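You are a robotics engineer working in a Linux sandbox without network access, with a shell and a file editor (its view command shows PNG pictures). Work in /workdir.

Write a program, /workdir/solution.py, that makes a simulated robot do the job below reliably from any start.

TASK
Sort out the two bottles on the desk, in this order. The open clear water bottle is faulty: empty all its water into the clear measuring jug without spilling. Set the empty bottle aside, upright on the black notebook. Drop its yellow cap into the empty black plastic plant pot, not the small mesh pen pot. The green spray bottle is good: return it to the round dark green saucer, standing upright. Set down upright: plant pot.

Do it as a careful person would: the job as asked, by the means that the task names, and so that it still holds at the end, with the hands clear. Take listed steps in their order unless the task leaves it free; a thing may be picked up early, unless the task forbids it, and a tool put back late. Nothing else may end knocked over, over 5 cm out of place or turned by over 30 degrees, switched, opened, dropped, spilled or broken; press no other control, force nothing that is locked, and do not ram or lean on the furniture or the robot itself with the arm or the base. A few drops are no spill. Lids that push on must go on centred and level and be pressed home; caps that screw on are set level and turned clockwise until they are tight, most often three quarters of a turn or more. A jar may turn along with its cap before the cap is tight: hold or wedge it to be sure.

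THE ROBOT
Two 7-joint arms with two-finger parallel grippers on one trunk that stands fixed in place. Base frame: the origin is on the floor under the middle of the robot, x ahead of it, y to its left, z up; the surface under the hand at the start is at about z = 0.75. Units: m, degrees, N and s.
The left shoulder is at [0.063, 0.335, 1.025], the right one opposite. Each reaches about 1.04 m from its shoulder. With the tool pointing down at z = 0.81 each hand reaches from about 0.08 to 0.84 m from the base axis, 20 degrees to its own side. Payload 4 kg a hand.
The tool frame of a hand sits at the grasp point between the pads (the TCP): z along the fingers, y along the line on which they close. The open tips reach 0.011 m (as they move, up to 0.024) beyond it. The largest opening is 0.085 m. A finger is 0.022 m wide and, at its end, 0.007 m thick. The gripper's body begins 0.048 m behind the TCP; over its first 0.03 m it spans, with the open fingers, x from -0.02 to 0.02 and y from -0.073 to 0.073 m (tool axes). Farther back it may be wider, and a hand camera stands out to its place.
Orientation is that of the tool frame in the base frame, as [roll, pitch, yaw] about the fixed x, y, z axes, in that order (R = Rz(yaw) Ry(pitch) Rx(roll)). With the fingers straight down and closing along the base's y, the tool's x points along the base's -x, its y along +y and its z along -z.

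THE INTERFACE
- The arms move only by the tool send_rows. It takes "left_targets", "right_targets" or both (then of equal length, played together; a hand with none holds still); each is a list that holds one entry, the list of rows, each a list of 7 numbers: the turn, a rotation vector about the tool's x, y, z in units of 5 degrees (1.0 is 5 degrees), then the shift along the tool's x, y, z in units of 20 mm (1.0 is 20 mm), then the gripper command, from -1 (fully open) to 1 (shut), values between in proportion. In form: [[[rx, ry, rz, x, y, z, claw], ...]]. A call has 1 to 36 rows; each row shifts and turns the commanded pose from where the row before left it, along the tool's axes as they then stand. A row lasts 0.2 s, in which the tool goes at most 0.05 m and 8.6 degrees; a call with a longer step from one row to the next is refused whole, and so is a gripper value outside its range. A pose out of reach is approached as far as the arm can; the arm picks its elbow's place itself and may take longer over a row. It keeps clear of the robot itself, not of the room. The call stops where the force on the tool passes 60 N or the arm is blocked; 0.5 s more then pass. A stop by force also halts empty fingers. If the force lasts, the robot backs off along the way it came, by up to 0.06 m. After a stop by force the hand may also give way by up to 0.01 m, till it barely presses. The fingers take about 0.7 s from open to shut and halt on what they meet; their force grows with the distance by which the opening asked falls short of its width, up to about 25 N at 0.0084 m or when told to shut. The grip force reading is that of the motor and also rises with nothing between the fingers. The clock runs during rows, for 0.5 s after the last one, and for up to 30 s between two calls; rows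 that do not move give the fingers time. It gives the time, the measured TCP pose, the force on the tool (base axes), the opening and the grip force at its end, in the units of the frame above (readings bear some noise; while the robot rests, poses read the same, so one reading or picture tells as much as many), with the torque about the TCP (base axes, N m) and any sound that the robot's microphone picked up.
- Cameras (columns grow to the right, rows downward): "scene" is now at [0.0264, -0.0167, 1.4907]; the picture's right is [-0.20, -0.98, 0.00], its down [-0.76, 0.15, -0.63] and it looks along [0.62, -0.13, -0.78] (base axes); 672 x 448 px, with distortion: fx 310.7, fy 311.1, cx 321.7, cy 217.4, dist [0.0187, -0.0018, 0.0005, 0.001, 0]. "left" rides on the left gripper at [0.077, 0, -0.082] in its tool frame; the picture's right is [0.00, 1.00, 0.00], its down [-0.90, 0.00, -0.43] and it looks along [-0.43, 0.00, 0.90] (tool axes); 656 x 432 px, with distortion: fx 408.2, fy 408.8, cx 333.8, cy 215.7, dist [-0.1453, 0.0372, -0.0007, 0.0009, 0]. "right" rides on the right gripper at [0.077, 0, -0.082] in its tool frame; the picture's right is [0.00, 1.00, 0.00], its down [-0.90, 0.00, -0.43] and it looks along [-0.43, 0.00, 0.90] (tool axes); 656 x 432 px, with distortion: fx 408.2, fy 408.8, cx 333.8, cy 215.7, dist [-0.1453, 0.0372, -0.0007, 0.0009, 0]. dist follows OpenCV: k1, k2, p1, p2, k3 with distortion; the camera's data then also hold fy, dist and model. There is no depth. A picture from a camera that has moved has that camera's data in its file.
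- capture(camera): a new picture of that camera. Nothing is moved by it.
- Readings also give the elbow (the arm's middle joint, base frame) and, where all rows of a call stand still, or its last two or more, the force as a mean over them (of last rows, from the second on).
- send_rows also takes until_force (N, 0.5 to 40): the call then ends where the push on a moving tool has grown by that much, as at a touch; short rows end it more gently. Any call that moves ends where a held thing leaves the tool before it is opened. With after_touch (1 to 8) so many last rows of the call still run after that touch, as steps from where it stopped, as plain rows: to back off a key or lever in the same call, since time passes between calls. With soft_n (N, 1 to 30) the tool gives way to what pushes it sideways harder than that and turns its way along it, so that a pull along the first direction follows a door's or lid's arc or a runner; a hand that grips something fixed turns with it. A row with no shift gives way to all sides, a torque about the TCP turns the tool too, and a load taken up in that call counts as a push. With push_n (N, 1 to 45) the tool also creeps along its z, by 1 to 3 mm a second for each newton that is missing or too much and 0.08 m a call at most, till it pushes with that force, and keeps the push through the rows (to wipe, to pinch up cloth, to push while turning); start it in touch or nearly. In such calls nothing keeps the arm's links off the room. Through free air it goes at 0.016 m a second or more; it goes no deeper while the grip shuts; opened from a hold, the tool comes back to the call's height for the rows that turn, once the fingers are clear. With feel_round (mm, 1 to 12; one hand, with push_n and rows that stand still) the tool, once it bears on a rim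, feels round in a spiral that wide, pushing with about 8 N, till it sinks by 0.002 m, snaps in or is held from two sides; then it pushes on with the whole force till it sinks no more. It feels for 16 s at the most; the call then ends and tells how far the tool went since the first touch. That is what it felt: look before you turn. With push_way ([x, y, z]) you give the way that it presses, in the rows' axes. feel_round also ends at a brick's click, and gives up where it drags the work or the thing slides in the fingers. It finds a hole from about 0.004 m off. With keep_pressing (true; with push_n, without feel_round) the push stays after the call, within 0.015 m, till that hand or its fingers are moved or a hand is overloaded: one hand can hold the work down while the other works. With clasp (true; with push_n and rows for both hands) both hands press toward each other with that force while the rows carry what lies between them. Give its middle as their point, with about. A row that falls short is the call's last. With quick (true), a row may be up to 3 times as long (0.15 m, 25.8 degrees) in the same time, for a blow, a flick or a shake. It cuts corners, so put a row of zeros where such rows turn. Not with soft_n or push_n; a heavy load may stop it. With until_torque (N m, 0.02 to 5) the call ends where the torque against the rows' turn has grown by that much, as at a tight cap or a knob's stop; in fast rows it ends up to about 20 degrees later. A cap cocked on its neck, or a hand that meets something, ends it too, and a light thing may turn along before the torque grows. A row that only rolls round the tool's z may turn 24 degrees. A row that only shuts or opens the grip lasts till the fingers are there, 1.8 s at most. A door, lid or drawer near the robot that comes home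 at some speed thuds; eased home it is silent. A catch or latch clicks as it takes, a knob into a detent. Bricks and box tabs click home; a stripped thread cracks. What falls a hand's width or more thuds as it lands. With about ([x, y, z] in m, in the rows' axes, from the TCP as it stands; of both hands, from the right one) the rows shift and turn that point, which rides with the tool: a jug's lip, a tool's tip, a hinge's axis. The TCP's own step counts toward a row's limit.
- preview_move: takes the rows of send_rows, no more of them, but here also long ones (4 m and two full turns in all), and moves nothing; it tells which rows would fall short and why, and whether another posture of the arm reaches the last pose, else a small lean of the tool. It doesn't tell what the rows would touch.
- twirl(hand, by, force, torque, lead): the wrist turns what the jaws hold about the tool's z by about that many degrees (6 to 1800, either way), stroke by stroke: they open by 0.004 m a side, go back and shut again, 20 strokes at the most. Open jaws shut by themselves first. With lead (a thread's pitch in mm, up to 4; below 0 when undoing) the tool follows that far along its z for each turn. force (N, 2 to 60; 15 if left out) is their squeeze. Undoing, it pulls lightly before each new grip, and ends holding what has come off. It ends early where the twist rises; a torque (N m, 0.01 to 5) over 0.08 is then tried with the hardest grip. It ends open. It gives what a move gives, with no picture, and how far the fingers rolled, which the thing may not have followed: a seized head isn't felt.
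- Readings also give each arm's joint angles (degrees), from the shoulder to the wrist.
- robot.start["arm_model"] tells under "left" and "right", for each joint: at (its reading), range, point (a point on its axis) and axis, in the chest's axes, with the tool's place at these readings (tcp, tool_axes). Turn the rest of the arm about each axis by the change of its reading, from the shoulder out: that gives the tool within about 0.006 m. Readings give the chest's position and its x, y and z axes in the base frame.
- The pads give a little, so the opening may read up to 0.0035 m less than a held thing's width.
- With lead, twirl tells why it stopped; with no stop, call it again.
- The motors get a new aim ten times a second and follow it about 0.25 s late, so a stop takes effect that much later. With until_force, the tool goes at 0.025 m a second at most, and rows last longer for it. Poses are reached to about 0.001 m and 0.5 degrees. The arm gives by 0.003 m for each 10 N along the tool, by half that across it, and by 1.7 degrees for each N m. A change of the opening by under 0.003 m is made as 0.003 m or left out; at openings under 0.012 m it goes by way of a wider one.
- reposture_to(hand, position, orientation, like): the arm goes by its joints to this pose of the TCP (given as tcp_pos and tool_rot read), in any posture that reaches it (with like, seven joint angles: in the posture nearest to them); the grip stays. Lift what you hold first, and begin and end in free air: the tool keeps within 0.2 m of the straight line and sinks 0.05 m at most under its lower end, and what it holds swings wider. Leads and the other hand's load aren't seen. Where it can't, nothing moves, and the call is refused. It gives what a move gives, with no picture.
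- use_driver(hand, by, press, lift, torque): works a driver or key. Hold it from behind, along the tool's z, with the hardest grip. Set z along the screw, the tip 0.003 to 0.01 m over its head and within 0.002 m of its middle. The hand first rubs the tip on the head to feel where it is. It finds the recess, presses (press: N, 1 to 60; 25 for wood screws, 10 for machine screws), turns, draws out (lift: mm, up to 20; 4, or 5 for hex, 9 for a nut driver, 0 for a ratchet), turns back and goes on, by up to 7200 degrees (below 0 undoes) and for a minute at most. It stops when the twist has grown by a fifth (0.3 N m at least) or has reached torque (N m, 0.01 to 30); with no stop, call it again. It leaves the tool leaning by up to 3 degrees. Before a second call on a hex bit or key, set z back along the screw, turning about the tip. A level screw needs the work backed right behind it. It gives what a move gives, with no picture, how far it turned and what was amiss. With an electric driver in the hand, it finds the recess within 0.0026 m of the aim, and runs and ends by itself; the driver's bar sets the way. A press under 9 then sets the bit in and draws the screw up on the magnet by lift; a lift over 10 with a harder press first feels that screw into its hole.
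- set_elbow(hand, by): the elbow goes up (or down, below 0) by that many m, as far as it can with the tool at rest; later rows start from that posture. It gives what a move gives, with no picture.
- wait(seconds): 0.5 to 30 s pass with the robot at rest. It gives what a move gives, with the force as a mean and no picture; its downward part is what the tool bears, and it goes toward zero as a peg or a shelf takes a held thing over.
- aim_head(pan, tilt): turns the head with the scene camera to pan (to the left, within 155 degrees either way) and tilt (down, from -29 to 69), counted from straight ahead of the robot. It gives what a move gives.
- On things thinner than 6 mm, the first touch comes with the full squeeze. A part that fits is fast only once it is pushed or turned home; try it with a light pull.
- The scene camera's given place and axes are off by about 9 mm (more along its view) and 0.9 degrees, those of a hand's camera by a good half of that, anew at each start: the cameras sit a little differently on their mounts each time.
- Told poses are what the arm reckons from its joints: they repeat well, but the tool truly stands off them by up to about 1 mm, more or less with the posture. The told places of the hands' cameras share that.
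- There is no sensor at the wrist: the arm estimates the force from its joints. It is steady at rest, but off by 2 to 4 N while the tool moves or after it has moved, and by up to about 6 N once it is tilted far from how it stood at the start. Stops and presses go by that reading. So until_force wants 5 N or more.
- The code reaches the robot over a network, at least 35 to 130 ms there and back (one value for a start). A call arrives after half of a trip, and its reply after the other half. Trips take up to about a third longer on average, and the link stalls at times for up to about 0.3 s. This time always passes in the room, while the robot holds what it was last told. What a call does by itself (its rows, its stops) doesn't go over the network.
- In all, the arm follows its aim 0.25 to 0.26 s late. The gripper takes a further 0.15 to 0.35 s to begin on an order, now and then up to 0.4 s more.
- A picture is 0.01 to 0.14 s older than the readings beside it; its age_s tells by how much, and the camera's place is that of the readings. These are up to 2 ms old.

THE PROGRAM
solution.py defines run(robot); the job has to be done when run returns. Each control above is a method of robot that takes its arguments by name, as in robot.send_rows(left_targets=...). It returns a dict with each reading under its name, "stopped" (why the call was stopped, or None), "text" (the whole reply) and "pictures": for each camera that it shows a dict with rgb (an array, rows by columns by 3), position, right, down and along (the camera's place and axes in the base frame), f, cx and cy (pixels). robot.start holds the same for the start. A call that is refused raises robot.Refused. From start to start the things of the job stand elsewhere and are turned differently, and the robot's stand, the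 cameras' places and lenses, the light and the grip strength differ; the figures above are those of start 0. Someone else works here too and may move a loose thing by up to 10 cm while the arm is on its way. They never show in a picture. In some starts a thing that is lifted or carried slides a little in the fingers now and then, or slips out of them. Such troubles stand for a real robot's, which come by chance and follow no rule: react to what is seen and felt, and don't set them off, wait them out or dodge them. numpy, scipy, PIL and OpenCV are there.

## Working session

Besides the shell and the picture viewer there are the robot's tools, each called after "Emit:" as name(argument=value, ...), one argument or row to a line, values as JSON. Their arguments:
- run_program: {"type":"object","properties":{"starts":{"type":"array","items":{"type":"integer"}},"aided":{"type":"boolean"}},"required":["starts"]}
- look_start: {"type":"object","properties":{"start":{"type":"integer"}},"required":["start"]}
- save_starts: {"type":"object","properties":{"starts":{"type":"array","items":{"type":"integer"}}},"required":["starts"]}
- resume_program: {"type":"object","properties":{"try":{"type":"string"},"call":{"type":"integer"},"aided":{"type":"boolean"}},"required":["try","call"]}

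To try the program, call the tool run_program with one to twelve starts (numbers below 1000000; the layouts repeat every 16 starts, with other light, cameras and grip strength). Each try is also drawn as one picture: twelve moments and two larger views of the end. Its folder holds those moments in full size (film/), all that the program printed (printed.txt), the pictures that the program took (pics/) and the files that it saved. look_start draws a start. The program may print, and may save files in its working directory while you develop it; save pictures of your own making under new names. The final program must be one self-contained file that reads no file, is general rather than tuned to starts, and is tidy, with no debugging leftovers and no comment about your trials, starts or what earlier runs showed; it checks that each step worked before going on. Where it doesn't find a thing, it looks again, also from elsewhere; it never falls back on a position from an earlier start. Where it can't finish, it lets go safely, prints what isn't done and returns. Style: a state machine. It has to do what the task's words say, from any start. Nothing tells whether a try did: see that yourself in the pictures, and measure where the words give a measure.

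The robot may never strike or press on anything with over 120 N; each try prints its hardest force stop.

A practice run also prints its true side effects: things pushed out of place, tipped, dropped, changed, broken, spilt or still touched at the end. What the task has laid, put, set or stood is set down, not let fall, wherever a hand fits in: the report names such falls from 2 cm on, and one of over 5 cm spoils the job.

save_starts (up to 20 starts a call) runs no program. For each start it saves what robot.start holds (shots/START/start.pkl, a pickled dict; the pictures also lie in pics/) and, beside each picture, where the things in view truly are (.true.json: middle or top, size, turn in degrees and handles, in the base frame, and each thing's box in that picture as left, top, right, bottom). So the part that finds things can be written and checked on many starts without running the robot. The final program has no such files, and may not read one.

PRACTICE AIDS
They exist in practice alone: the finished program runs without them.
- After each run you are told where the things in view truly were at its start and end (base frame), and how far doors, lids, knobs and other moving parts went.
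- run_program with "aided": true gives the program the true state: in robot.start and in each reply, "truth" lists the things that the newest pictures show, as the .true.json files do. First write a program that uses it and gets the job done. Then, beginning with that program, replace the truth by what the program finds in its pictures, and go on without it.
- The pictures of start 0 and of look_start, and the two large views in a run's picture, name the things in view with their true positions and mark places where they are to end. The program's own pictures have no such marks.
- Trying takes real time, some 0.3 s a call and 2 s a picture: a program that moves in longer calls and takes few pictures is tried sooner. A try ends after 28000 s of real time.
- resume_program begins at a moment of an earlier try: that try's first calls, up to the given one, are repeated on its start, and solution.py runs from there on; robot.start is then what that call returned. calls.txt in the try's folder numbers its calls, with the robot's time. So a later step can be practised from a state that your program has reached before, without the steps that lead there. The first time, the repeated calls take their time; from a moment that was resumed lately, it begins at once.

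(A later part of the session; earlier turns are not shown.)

View /workdir/view/sc0.jpg

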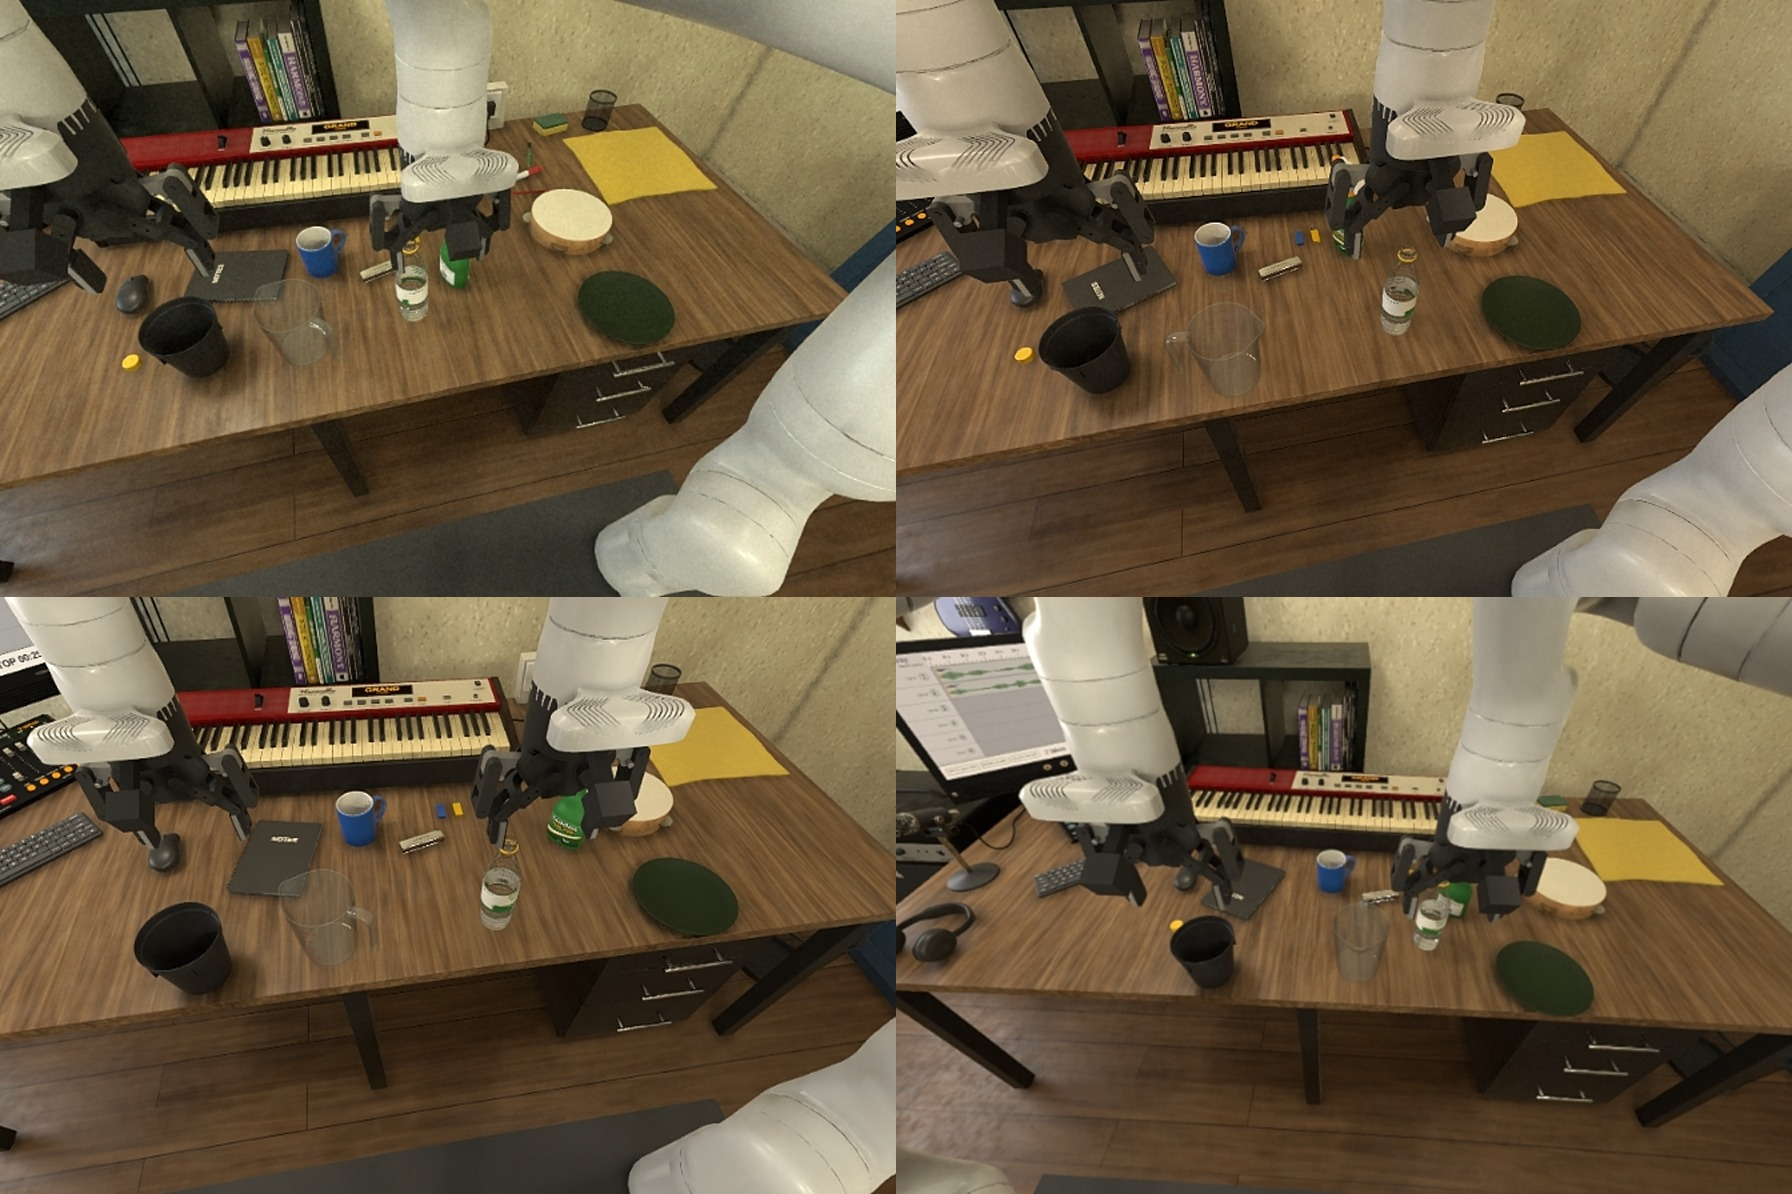

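View /workdir/view/sc1.jpg

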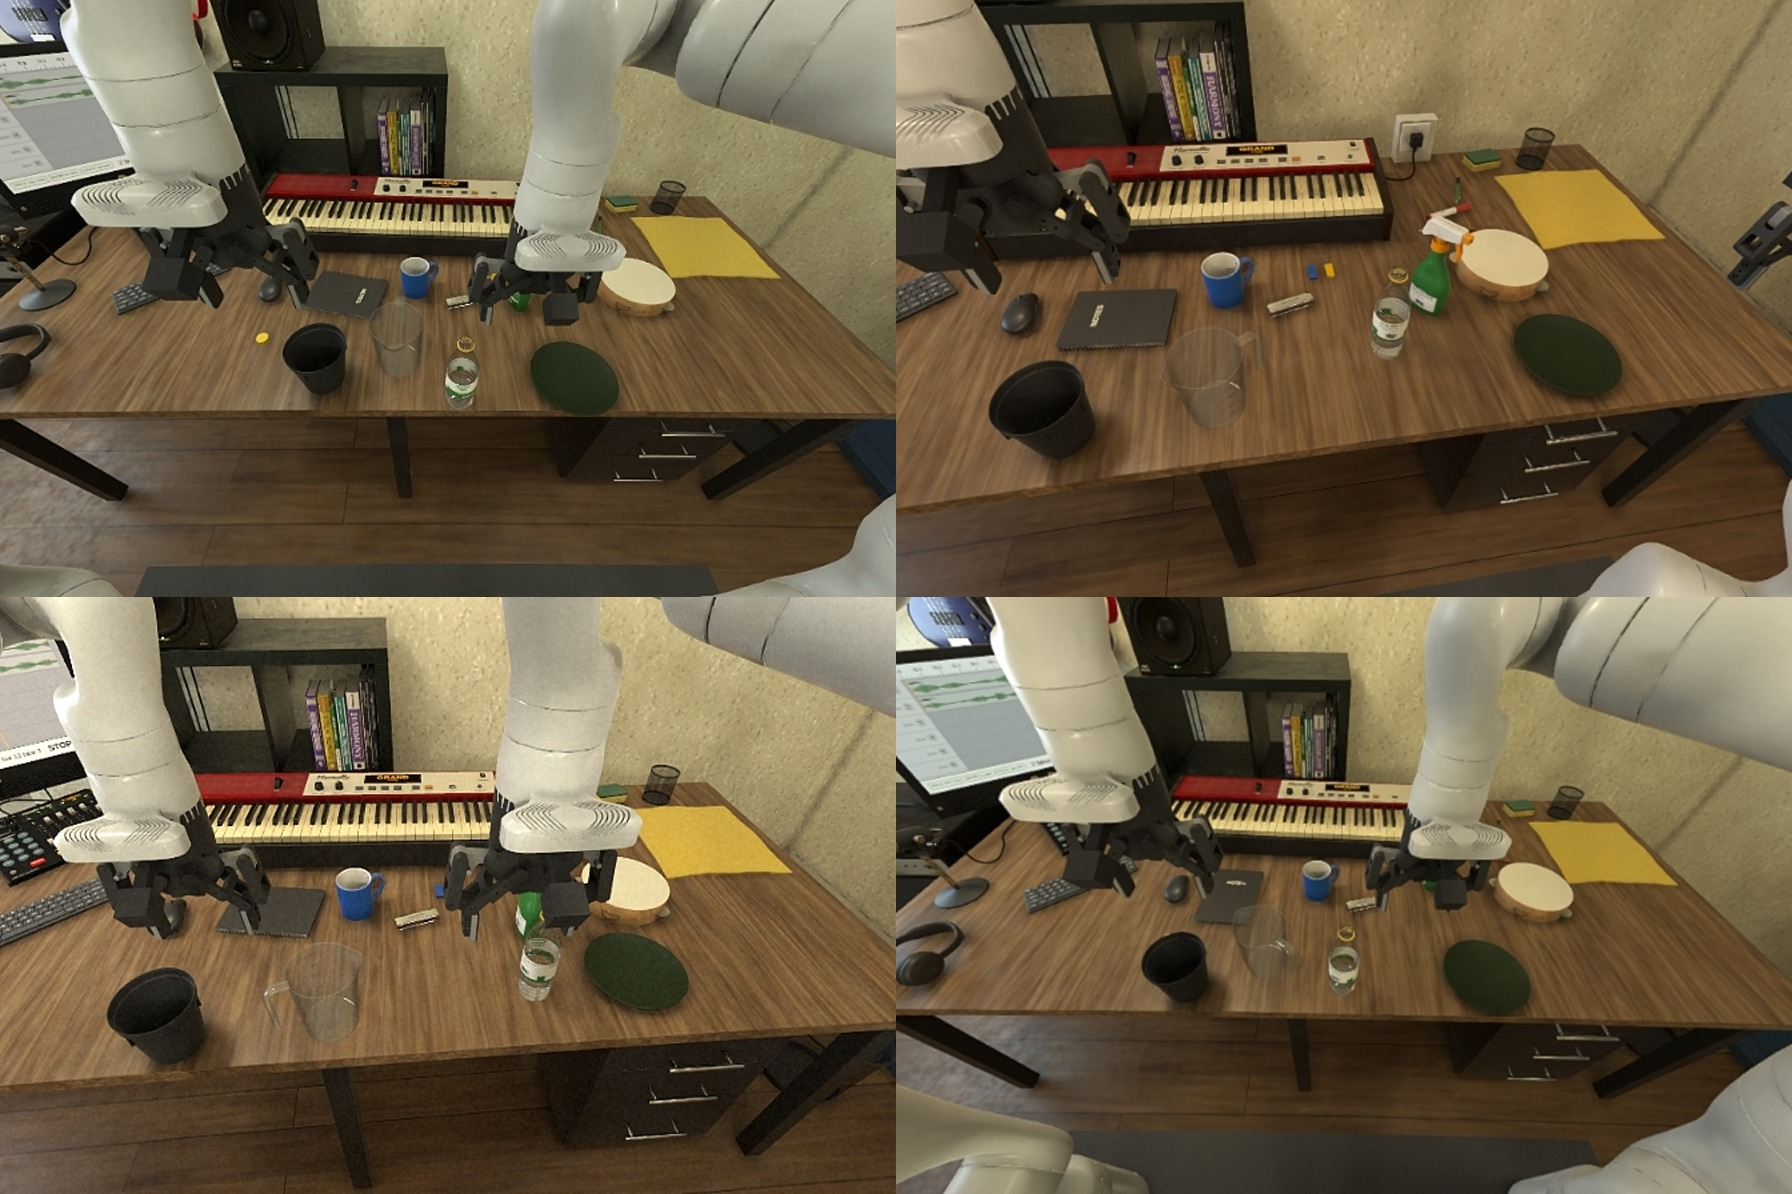

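View /workdir/view/sc2.jpg

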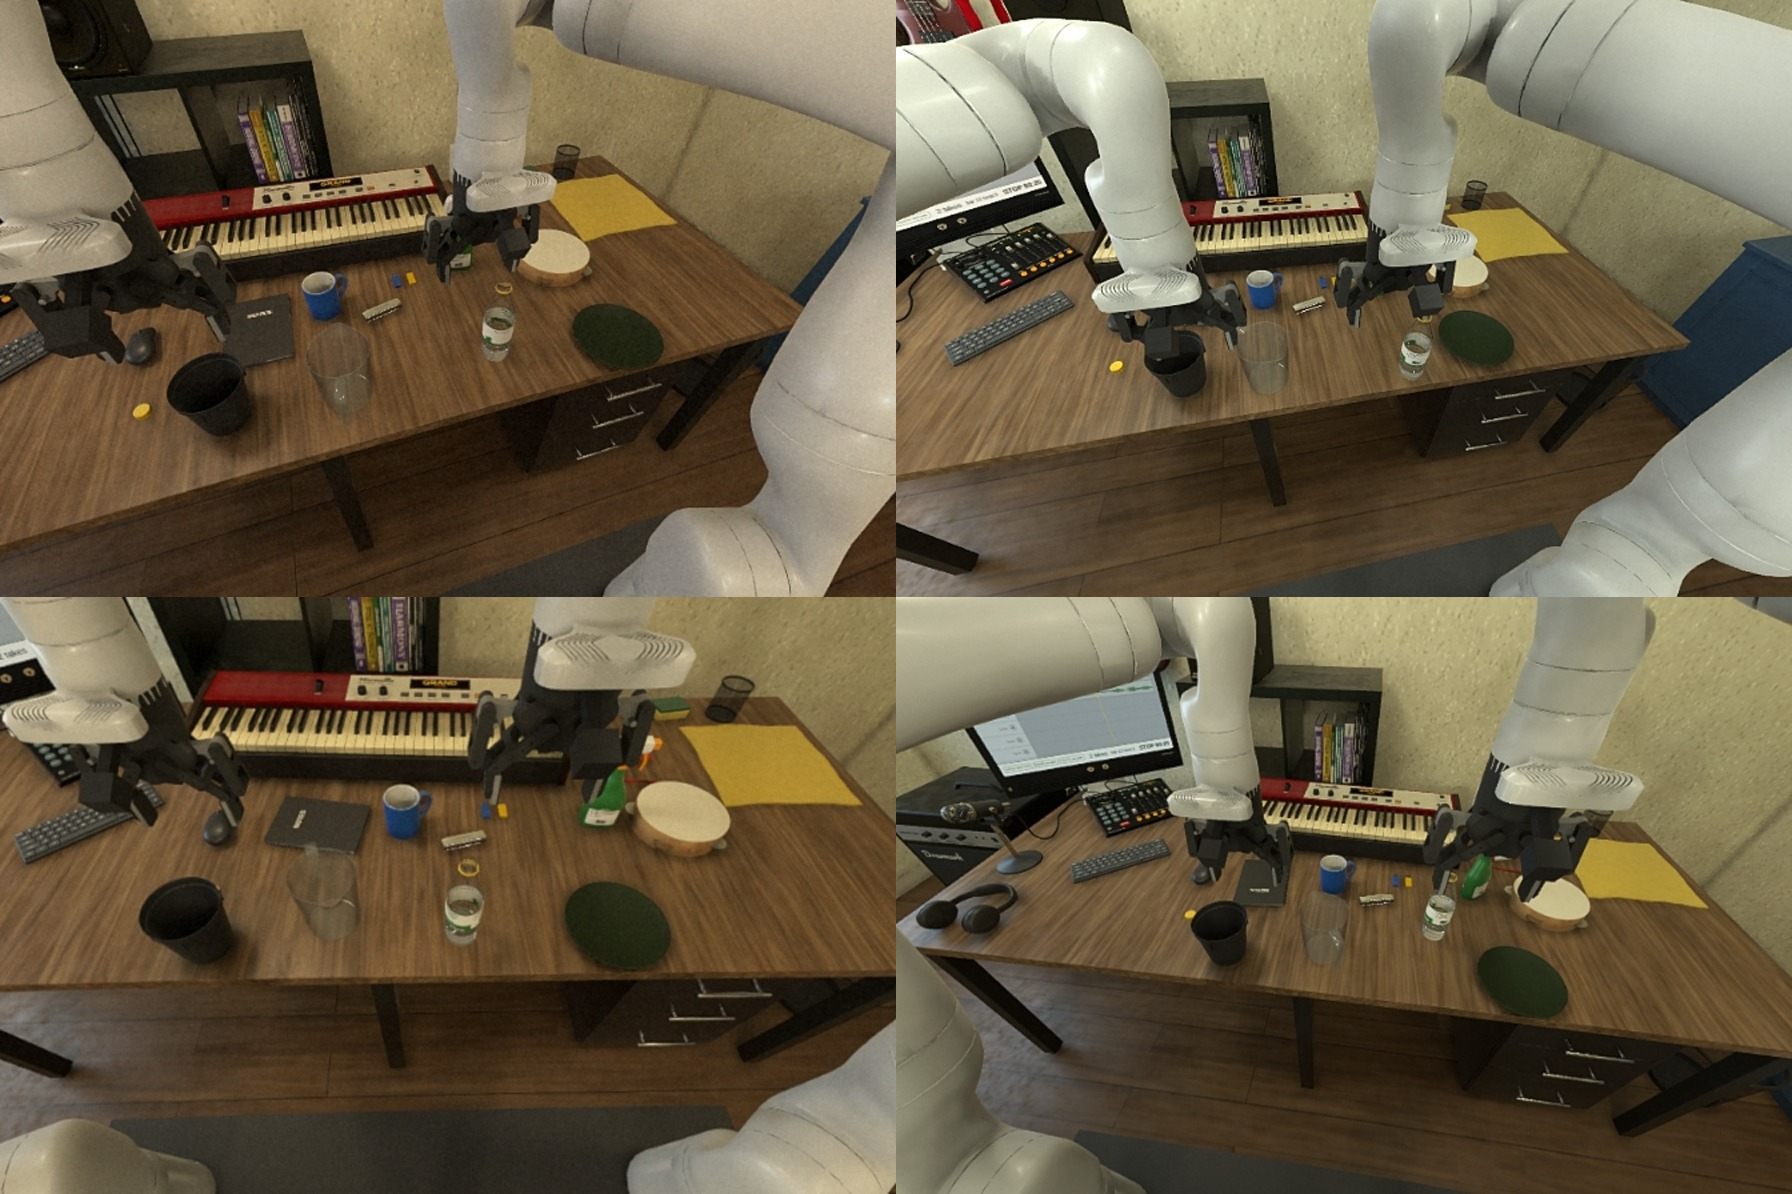

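View /workdir/view/sc3.jpg

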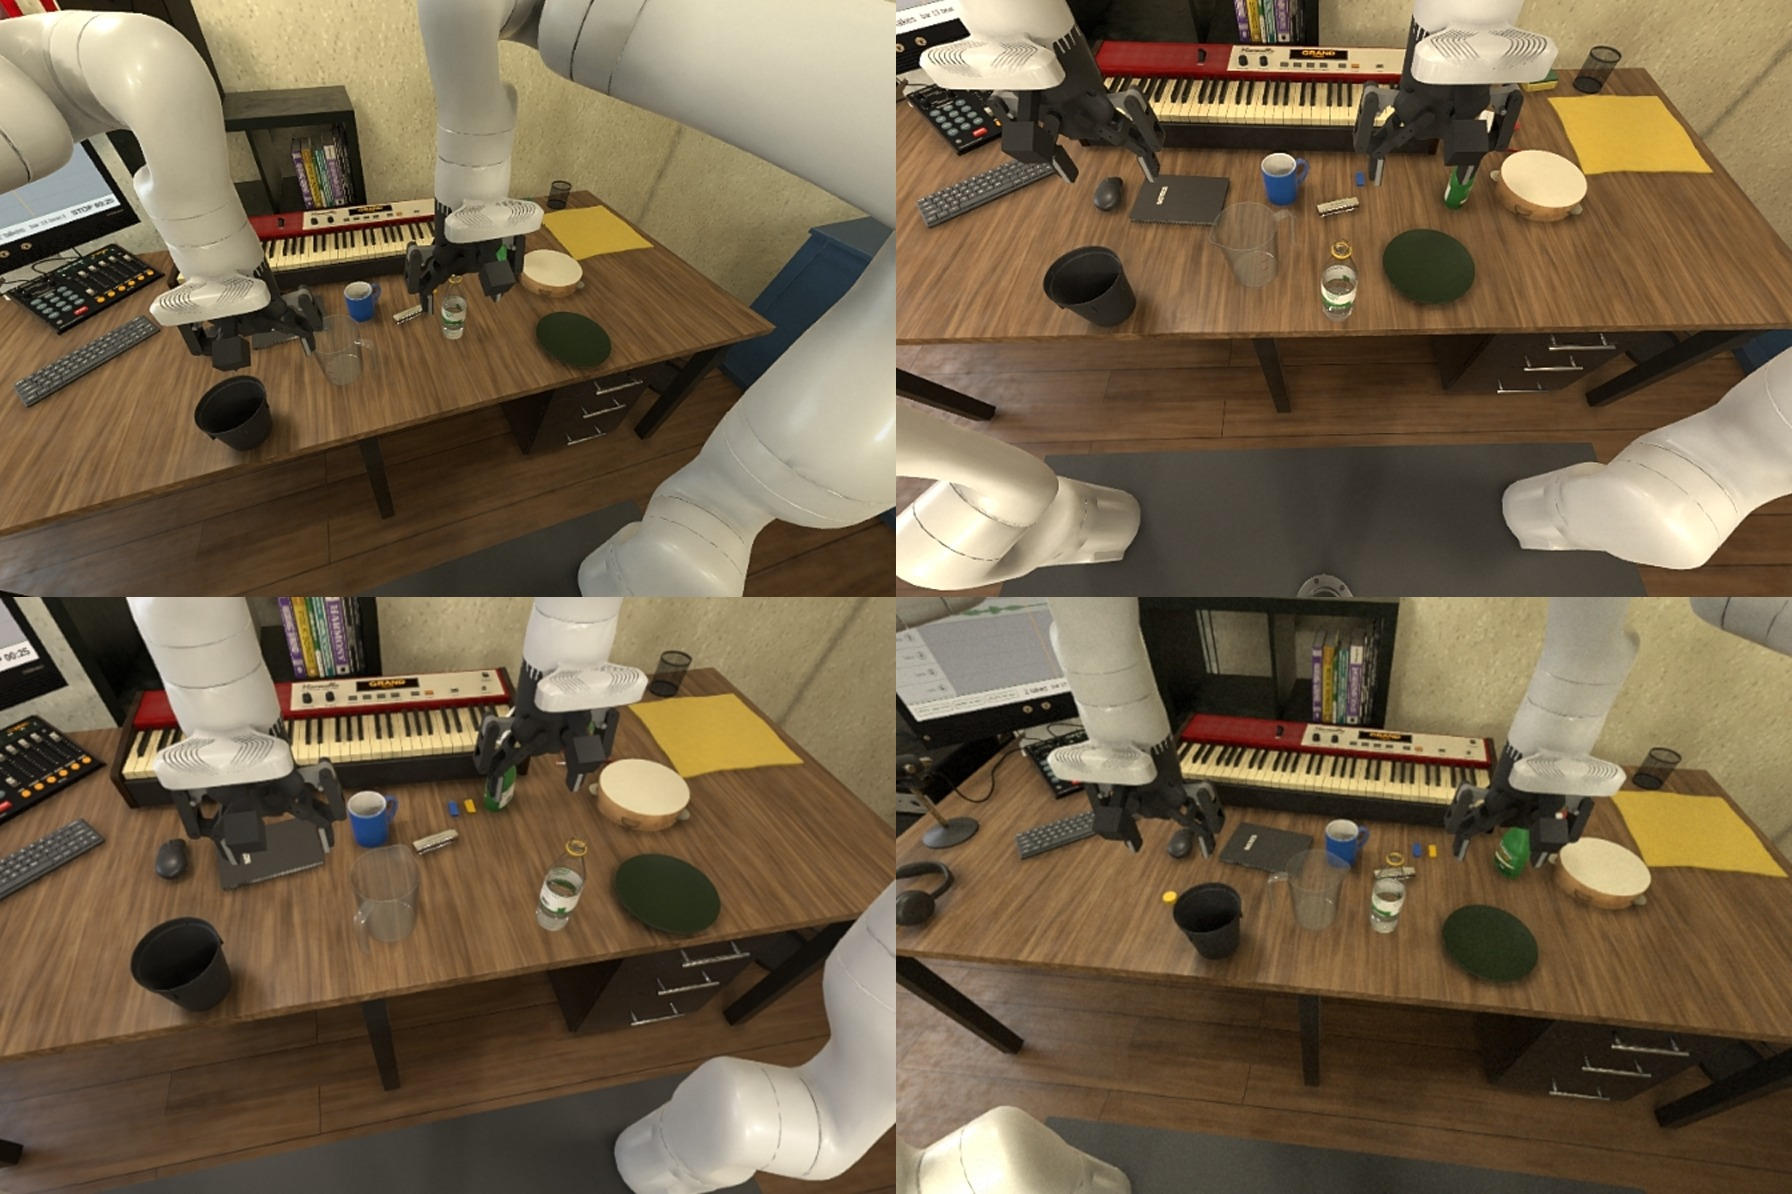

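```bash
cd /workdir; cat > tools/xlib.py <<'E'
import time, pickle
import numpy as np, cv2
from scipy.spatial.transform import Rotation as Rot
def tool(yaw, dip, roll=0.0):
    """z heads along yaw, dip below the level; x underneath"""
    y,d=np.radians([yaw,dip])
    z=np.array([np.cos(d)*np.cos(y),np.cos(d)*np.sin(y),-np.sin(d)])
    yy=np.array([-np.sin(y),np.cos(y),0])
    return np.column_stack([np.cross(yy,z),yy,z])@Rot.from_euler('z',roll,degrees=True).as_matrix()
class X:
    def __init__(s,robot):
        s.r=robot; s.last=robot.start; s.claw={'left':-1,'right':-1}; s.n=0
    def pose(s,h):
        return np.array(s.last[h+'_tcp_pos']),Rot.from_euler('xyz',s.last[h+'_tool_rot'],degrees=True).as_matrix()
    def rows(s,h,way,step=0.04,turn=8.0):
        p,R=s.pose(h); out=[]
        for q,S in way:
            q=np.array(q,float)
            rv=Rot.from_matrix(R.T@S).as_rotvec()
            n=max(1,int(np.ceil(max(np.linalg.norm(q-p)/step,np.degrees(np.linalg.norm(rv))/turn))))
            d=(q-p)/n
            for i in range(n):
                out.append([*map(float,np.degrees(rv/n)/5),*map(float,R.T@d/0.02),float(s.claw[h])])
                R=R@Rot.from_rotvec(rv/n).as_matrix()
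            p=q
        return out
    def go(s,h,way,step=0.04,turn=8.0,**kw):
        rows=s.rows(h,way,step,turn)
        t=time.time()
        for i in range(0,len(rows),36):
            s.last=s.r.send_rows(**{h+'_targets':[rows[i:i+36]]},**kw)
            if s.last['stopped']: break
        p,R=s.pose(h)
        print('go',h,len(rows),'err',np.round(p-way[-1][0],4),round(np.degrees(Rot.from_matrix(R.T@way[-1][1]).magnitude()),2),s.last['stopped'],s.last[h+'_joint angles'],'t',s.last['t'],'F',s.last[h+'_ft_force'],'real',round(time.time()-t,1),list(s.last.get('pictures',{})))
    def grip(s,h,c,n=1):
        s.claw[h]=c
        s.last=s.r.send_rows(**{h+'_targets':[[[0,0,0,0,0,0,c]]*n]})
        print('grip',h,c,s.last[h+'_finger_gap'],s.last[h+'_gripper_force'],s.last['t'])
    def cap(s,c):
        r=s.r.capture(camera=c)
        return r
E
cat tools/xlib.py > solution.py; cat >> solution.py <<'E'
def run(robot):
    x=X(robot)
    x.go('right',[([0.35,-0.55,1.2],tool(45,75))])
    print(x.last['text']); print(x.last.keys())
    x.go('left',[([0.35,0.55,1.2],tool(0,90))])
    r=robot.aim_head(pan=0,tilt=50); print(r['text'][:100], r.keys(), r.get('pictures',{}).keys())
    r=x.cap('scene'); print(r['text'], r.keys())
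    x.cap('right'); x.cap('left')
    r=robot.preview_move(left_targets=[x.rows('left',[([0.5,0.2,1.1],tool(-60,60))],1,90)]); print(r)
    r=robot.preview_move(left_targets=[x.rows('left',[([0.5,0.2,1.1],tool(-10,60)),([1.5,0.2,1.1],tool(-10,60))],1,90)]); print(r)
    # side views of the mister and the bottle
    x.go('right',[([0.5,-0.45,1.05],tool(70,50)),([0.58,-0.40,0.92],tool(75,35))])
    x.cap('right'); x.cap('scene')
    x.go('right',[([0.45,-0.28,0.92],tool(40,35))])
    x.cap('right')
    x.go('left',[([0.40,0.25,1.05],tool(-30,60))])
    x.cap('left')
    x.go('left',[([0.48,0.15,1.05],tool(-10,90))])
    x.cap('left')
    for c in (-0.5,0,0.3,1):
        x.grip('left',c); x.cap('left')
E
```

```text
(no output)
```

Emit:
run_program(
  starts=[0],
  aided=true,
)

```text
start 0: the program ran to its end; ended at 25 s after 25 calls; force stops 0; side effects: none; picture: runs/002_start0/film.png
truly, at the start (base frame, m): water bottle middle [0.576, -0.103, 0.856], turned 54.0 degrees; water jug middle [0.526, 0.12, 0.822], turned -134.0 degrees; song notebook middle [0.76, 0.28, 0.756], turned -10.0 degrees; lid middle [0.57, 0.47, 0.756], turned -90.0 degrees; plastic plant pot middle [0.554, 0.331, 0.81], turned 122.0 degrees; plant mister middle [0.643, -0.216, 0.862], turned 16.0 degrees; plant saucer middle [0.48, -0.55, 0.76], turned -94.0 degrees; plant mister trigger middle [0.613, -0.225, 0.93], turned to -0.0 degrees (shut 0.0, open 20.0)
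truly, at the end (base frame, m): water bottle middle [0.576, -0.103, 0.856], turned 54.0 degrees; water jug middle [0.526, 0.12, 0.822], turned -134.0 degrees; song notebook middle [0.76, 0.28, 0.756], turned -10.0 degrees; lid middle [0.57, 0.47, 0.756], turned -90.0 degrees; plastic plant pot middle [0.554, 0.331, 0.81], turned 122.0 degrees; plant mister middle [0.643, -0.216, 0.862], turned 16.0 degrees; plant saucer middle [0.48, -0.55, 0.76], turned -94.0 degrees; plant mister trigger middle [0.613, -0.225, 0.93], turned to -0.0 degrees (shut 0.0, open 20.0); harmonica middle [0.7, -0.05, 0.76], turned -75.0 degrees; mug middle [0.76, 0.07, 0.797], turned -60.0 degrees; yellow memory stick middle [0.805, -0.15, 0.754], turned -90.0 degrees; tambourine middle [0.755, -0.54, 0.774], turned -90.0 degrees; blue memory stick middle [0.805, -0.11, 0.754], turned -90.0 degrees
truly, parts that move: plant mister trigger turns from 0 (shut) to 20 (open) degrees: -0 at the start, -0 to -0 on the way, -0 at the end
613, -0.225, 0.93], 'handles': [[0.607, -0.226, 0.925]], 'moves': 'turns', 'axis': [0.27, -0.96, 0.0], 'pivot': [0.617, -0.223, 0.953], 'now': -0.0, 'shut_open': [0.0, 20.0]}], 'pictures': {}}
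{'stopped': None, 'text': 'left hand would fall short: row 2 (row 2: joint 1 at its end (1 is at the shoulder); short by 0.663 m and 0.0 degrees; no clear posture reaches the last pose from here)', 'left hand would fall short': 'row 2 (row 2: joint 1 at its end (1 is at the shoulder); short by 0.663 m and 0.0 degrees; no clear posture reaches the last pose from here)', 'truth': [{'name': 'water bottle', 'centre': [0.576, -0.103, 0.856], 'size': [0.064, 0.064, 0.213], 'yaw': 54.0, 'tilt': 0, 'foot_top_z': [0.75, 0.963]}, {'name': 'water jug', 'centre': [0.526, 0.12, 0.822], 'size': [0.173, 0.12, 0.145], 'yaw': -134.0, 'tilt': 0, 'foot_top_z': [0.75, 0.895], 'handles': [[0.47, 0.062, 0.83]]}, {'name': 'song notebook', 'centre': [0.76, 0.28, 0.756], 'size': [0.155, 0.21, 0.013], 'yaw': -10.0, 'tilt': 0, 'foot_top_z': [0.75, 0.763]}, {'name': 'lid', 'centre': [0.57, 0.47, 0.756], 'size': [0.032, 0.032, 0.013], 'yaw': -90.0, 'tilt': 0, 'foot_top_z': [0.75, 0.763]}, {'name': 'plastic plant pot', 'centre': [0.554, 0.331, 0.81], 'size': [0.13, 0.13, 0.12], 'yaw': 122.0, 'tilt': 0, 'foot_top_z': [0.75, 0.87]}, {'name': 'plant mister', 'centre': [0.643, -0.216, 0.862], 'size': [0.099, 0.052, 0.225], 'yaw': 16.0, 'tilt': 0, 'foot_top_z': [0.75, 0.975]}, {'name': 'plant saucer', 'centre': [0.48, -0.55, 0.76], 'size': [0.196, 0.191, 0.019], 'yaw': -94.0, 'tilt': 0, 'foot_top_z': [0.75, 0.769]}, {'name': 'plant mister trigger', 'centre': [0.613, -0.225, 0.93], 'handles': [[0.607, -0.226, 0.925]], 'moves': 'turns', 'axis': [0.27, -0.96, 0.0], 'pivot': [0.617, -0.223, 0.953], 'now': -0.0, 'shut_open': [0.0, 20.0]}], 'pictures': {}}
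go right 11 err [-0.1954 -0.0512  0.2358] 48.06 None [106.9, -62.9, 37.4, 88.7, 49.8, 117.3, 175.4] t 11.3 F [-0.3, 0.6, -0.2] real 1.6 []
go right 8 err [-0.0018 -0.0053  0.0061] 1.17 None [138.8, -117.2, 13.7, 145.0, 89.7, 117.4, 146.5] t 15.0 F [-1.8, 1.9, -0.3] real 5.7 []
go left 9 err [ 0.0003  0.0003 -0.0005] 0.14 None [96.8, -39.7, 51.7, 125.0, 45.6, 56.8, 148.1] t 18.1 F [-0.8, 0.3, -1.5] real 4.9 []
go left 5 err [ 0.0005  0.0001 -0.0002] 0.14 None [159.4, -36.4, 104.8, 81.9, 35.0, 87.9, 137.4] t 20.0 F [-0.3, 0.2, 0.0] real 3.0 []
grip left -0.5 0.0645 0.1 21.2
grip left 0 0.0424 0.0 22.7
grip left 0.3 0.0304 0.1 23.9
grip left 1 0.0 18.2 25.2
```

```bash
cd /workdir; ls runs/002_start0 runs/002_start0/*/; cat runs/002_start0/calls.txt | cut -c1-200; cut -c1-420 runs/002_start0/printed.txt | head -70
```

```text
runs/002_start0:
calls.txt
film
film.png
pics
printed.txt
solution.py

runs/002_start0/film/:
00_0s.png
01_9s.png
02_9s.png
03_10s.png
04_10s.png
05_11s.png
06_11s.png
07_18s.png
08_18s.png
09_24s.png
10_24s.png
11_25s.png

runs/002_start0/pics/:
000_left.json
000_left.png
000_right.json
000_right.png
000_scene.json
000_scene.png
005_scene.json
005_scene.png
006_right.json
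006_right.png
007_left.json
007_left.png
011_right.json
011_right.png
012_scene.json
012_scene.png
014_right.json
014_right.png
017_left.json
017_left.png
019_left.json
019_left.png
021_left.json
021_left.png
023_left.json
023_left.png
026_left.json
026_left.png
028_left.json
028_left.png
1 4.1 s send_rows
2 8.7 s send_rows
3 9.9 s aim_head
4 10.0 s capture
5 10.1 s capture
6 10.2 s capture
7 10.3 s preview_move
8 10.3 s preview_move
9 11.3 s send_rows
10 11.3 s capture
11 11.4 s capture
12 15.0 s send_rows
13 15.0 s capture
14 18.1 s send_rows
15 18.2 s capture
16 20.0 s send_rows
17 20.1 s capture
18 21.2 s send_rows
19 21.3 s capture
20 22.7 s send_rows
21 22.7 s capture
22 23.9 s send_rows
23 24.0 s capture
24 25.2 s send_rows
25 25.2 s capture
go right 12 err [ 0.0023  0.096  -0.0123] 10.19 None [99.6, -52.0, 42.1, 85.0, 43.0, 117.4, 175.4] t 4.1 F [-0.3, 0.4, -1.1] real 6.7 []
t: 4.1
left_tcp_pos: [0.3379, 0.1644, 1.2133]
left_tool_rot: [-180.0, 0.0, -180.0]
left_ft_force: [0.2, 0.2, -1.1]
left_torque: [0.07, 0.18, 0.07]
left_finger_gap: 0.0853
left_gripper_force: 0.0
left_joint angles: [31.9, 2.5, 1.5, 73.2, -0.1, 104.3, 149.7]
left_elbow: [0.0788, 0.325, 1.4451]
right_tcp_pos: [0.3523, -0.454, 1.1877]
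right_tool_rot: [178.9, 11.9, -144.9]
right_ft_force: [-0.3, 0.4, -1.1]
right_torque: [-0.09, -0.04, -0.08]
right_finger_gap: 0.0853
right_gripper_force: 0.0
right_joint angles: [99.6, -52.0, 42.1, 85.0, 43.0, 117.4, 175.4]
right_elbow: [0.122, -0.6531, 1.2872]
right hand out of reach, approached as far as the arm can: row 10 (row 10: joint 6, 7 at its end (1 is at the shoulder); short by 0.022 m and 2.0 degrees)
right joints allow a turn about the tool's z of: [360.0, 0.0]
chest position: [0.0001, -0.0001, 1.0249]
chest axes: [[1.0, 0.0, 0.0], [0.0, 1.0, 0.0], [0.0, 0.0, 1.0]]
head pan, tilt: [-11.5, 51.0]
dict_keys(['stopped', 'text', 't', 'left_tcp_pos', 'left_tool_rot', 'left_ft_force', 'left_torque', 'left_finger_gap', 'left_gripper_force', 'left_joint angles', 'left_elbow', 'right_tcp_pos', 'right_tool_rot', 'right_ft_force', 'right_torque', 'right_finger_gap', 'right_gripper_force', 'right_joint angles', 'right_elbow', 'right hand out of reach, approached as far as the arm can', "right joints allow a turn about t
go left 10 err [0.0002 0.0002 0.0008] 0.0 None [90.8, -37.0, 70.2, 71.0, 39.4, 116.9, 175.3] t 8.7 F [0.1, 0.7, -1.6] real 7.0 []
t: 9.9
left_tcp_pos: [0.3501, 0.5502, 1.2008]
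left_tool_rot: [-180.0, 0.0, -180.0]
left_ft_force: [0 dict_keys(['stopped', 'text', 't', 'left_tcp_pos', 'left_tool_rot', 'left_ft_force', 'left_torque', 'left_finger_gap', 'left_gripper_force', 'left_joint angles', 'left_elbow', 'right_tcp_pos', 'right_tool_rot', 'right_ft_force', 'right_torque', 'right_finger_gap', 'right_gripper_force', 'right_joint angles', 'right_elbow', 'chest position', 'chest axes', 'head pan, tilt', 'truth', 'pictures']) dict_
taken dict_keys(['stopped', 'text', 'taken', 'truth', 'pictures'])
{'stopped': None, 'text': 'every row is in reach', 'every row is in reach': '', 'truth': [{'name': 'water bottle', 'centre': [0.576, -0.103, 0.856], 'size': [0.064, 0.064, 0.213], 'yaw': 54.0, 'tilt': 0, 'foot_top_z': [0.75, 0.963]}, {'name': 'water jug', 'centre': [0.526, 0.12, 0.822], 'size': [0.173, 0.12, 0.145], 'yaw': -134.0, 'tilt': 0, 'foot_top_z': [0.75, 0.895], 'handles': [[0.47, 0.062, 0.83]]}, {'name': 'so
{'stopped': None, 'text': 'left hand would fall short: row 2 (row 2: joint 1 at its end (1 is at the shoulder); short by 0.663 m and 0.0 degrees; no clear posture reaches the last pose from here)', 'left hand would fall short': 'row 2 (row 2: joint 1 at its end (1 is at the shoulder); short by 0.663 m and 0.0 degrees; no clear posture reaches the last pose from here)', 'truth': [{'name': 'water bottle', 'centre': [0.
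go right 11 err [-0.1954 -0.0512  0.2358] 48.06 None [106.9, -62.9, 37.4, 88.7, 49.8, 117.3, 175.4] t 11.3 F [-0.3, 0.6, -0.2] real 1.6 []
go right 8 err [-0.0018 -0.0053  0.0061] 1.17 None [138.8, -117.2, 13.7, 145.0, 89.7, 117.4, 146.5] t 15.0 F [-1.8, 1.9, -0.3] real 5.7 []
go left 9 err [ 0.0003  0.0003 -0.0005] 0.14 None [96.8, -39.7, 51.7, 125.0, 45.6, 56.8, 148.1] t 18.1 F [-0.8, 0.3, -1.5] real 4.9 []
go left 5 err [ 0.0005  0.0001 -0.0002] 0.14 None [159.4, -36.4, 104.8, 81.9, 35.0, 87.9, 137.4] t 20.0 F [-0.3, 0.2, 0.0] real 3.0 []
grip left -0.5 0.0645 0.1 21.2
grip left 0 0.0424 0.0 22.7
grip left 0.3 0.0304 0.1 23.9
grip left 1 0.0 18.2 25.2
```

View /workdir/runs/002_start0/film.png

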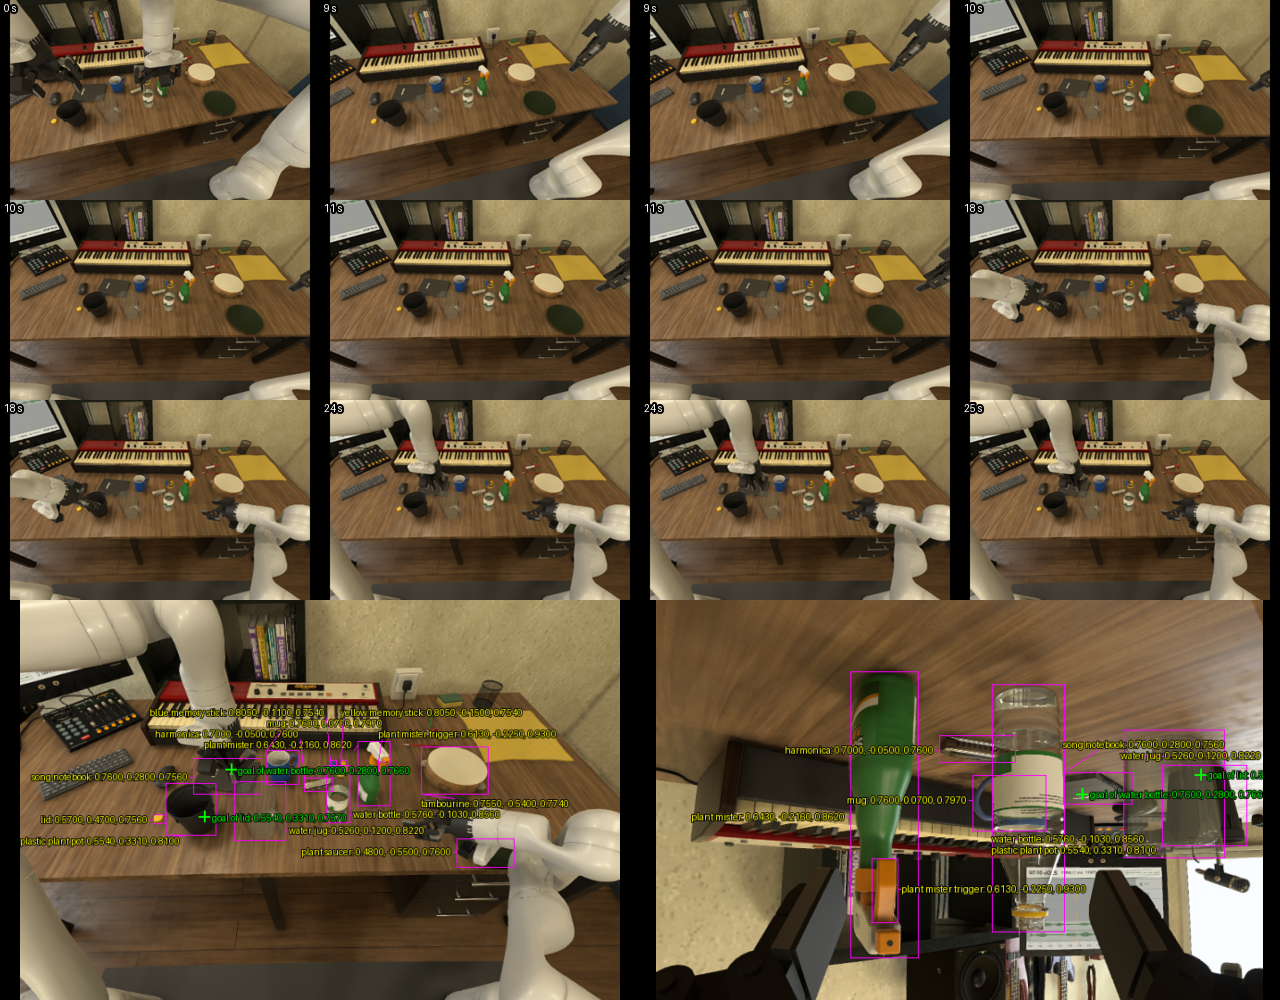

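```bash
cd /workdir; python3 -c "
import cv2,numpy as np
d='runs/002_start0/pics/'
a=cv2.imread(d+'014_right.png')[::-1,::-1]
cv2.imwrite('view/a.jpg',cv2.resize(a[:,60:500],None,fx=2.5,fy=2.5,interpolation=cv2.INTER_CUBIC),[1,92])
ims=[cv2.imread(d+n+'.png') for n in ['017_left','019_left','021_left','028_left']]
cv2.imwrite('view/b.jpg',np.vstack([np.hstack(ims[:2]),np.hstack(ims[2:])]),[1,92])
"; grep -o "right joints allow.*" runs/002_start0/printed.txt | cut -c1-300
```

```text
right joints allow a turn about the tool's z of: [360.0, 0.0]
right joints allow a turn about the tool's z of", 'chest position', 'chest axes', 'head pan, tilt', 'truth', 'pictures'])
```

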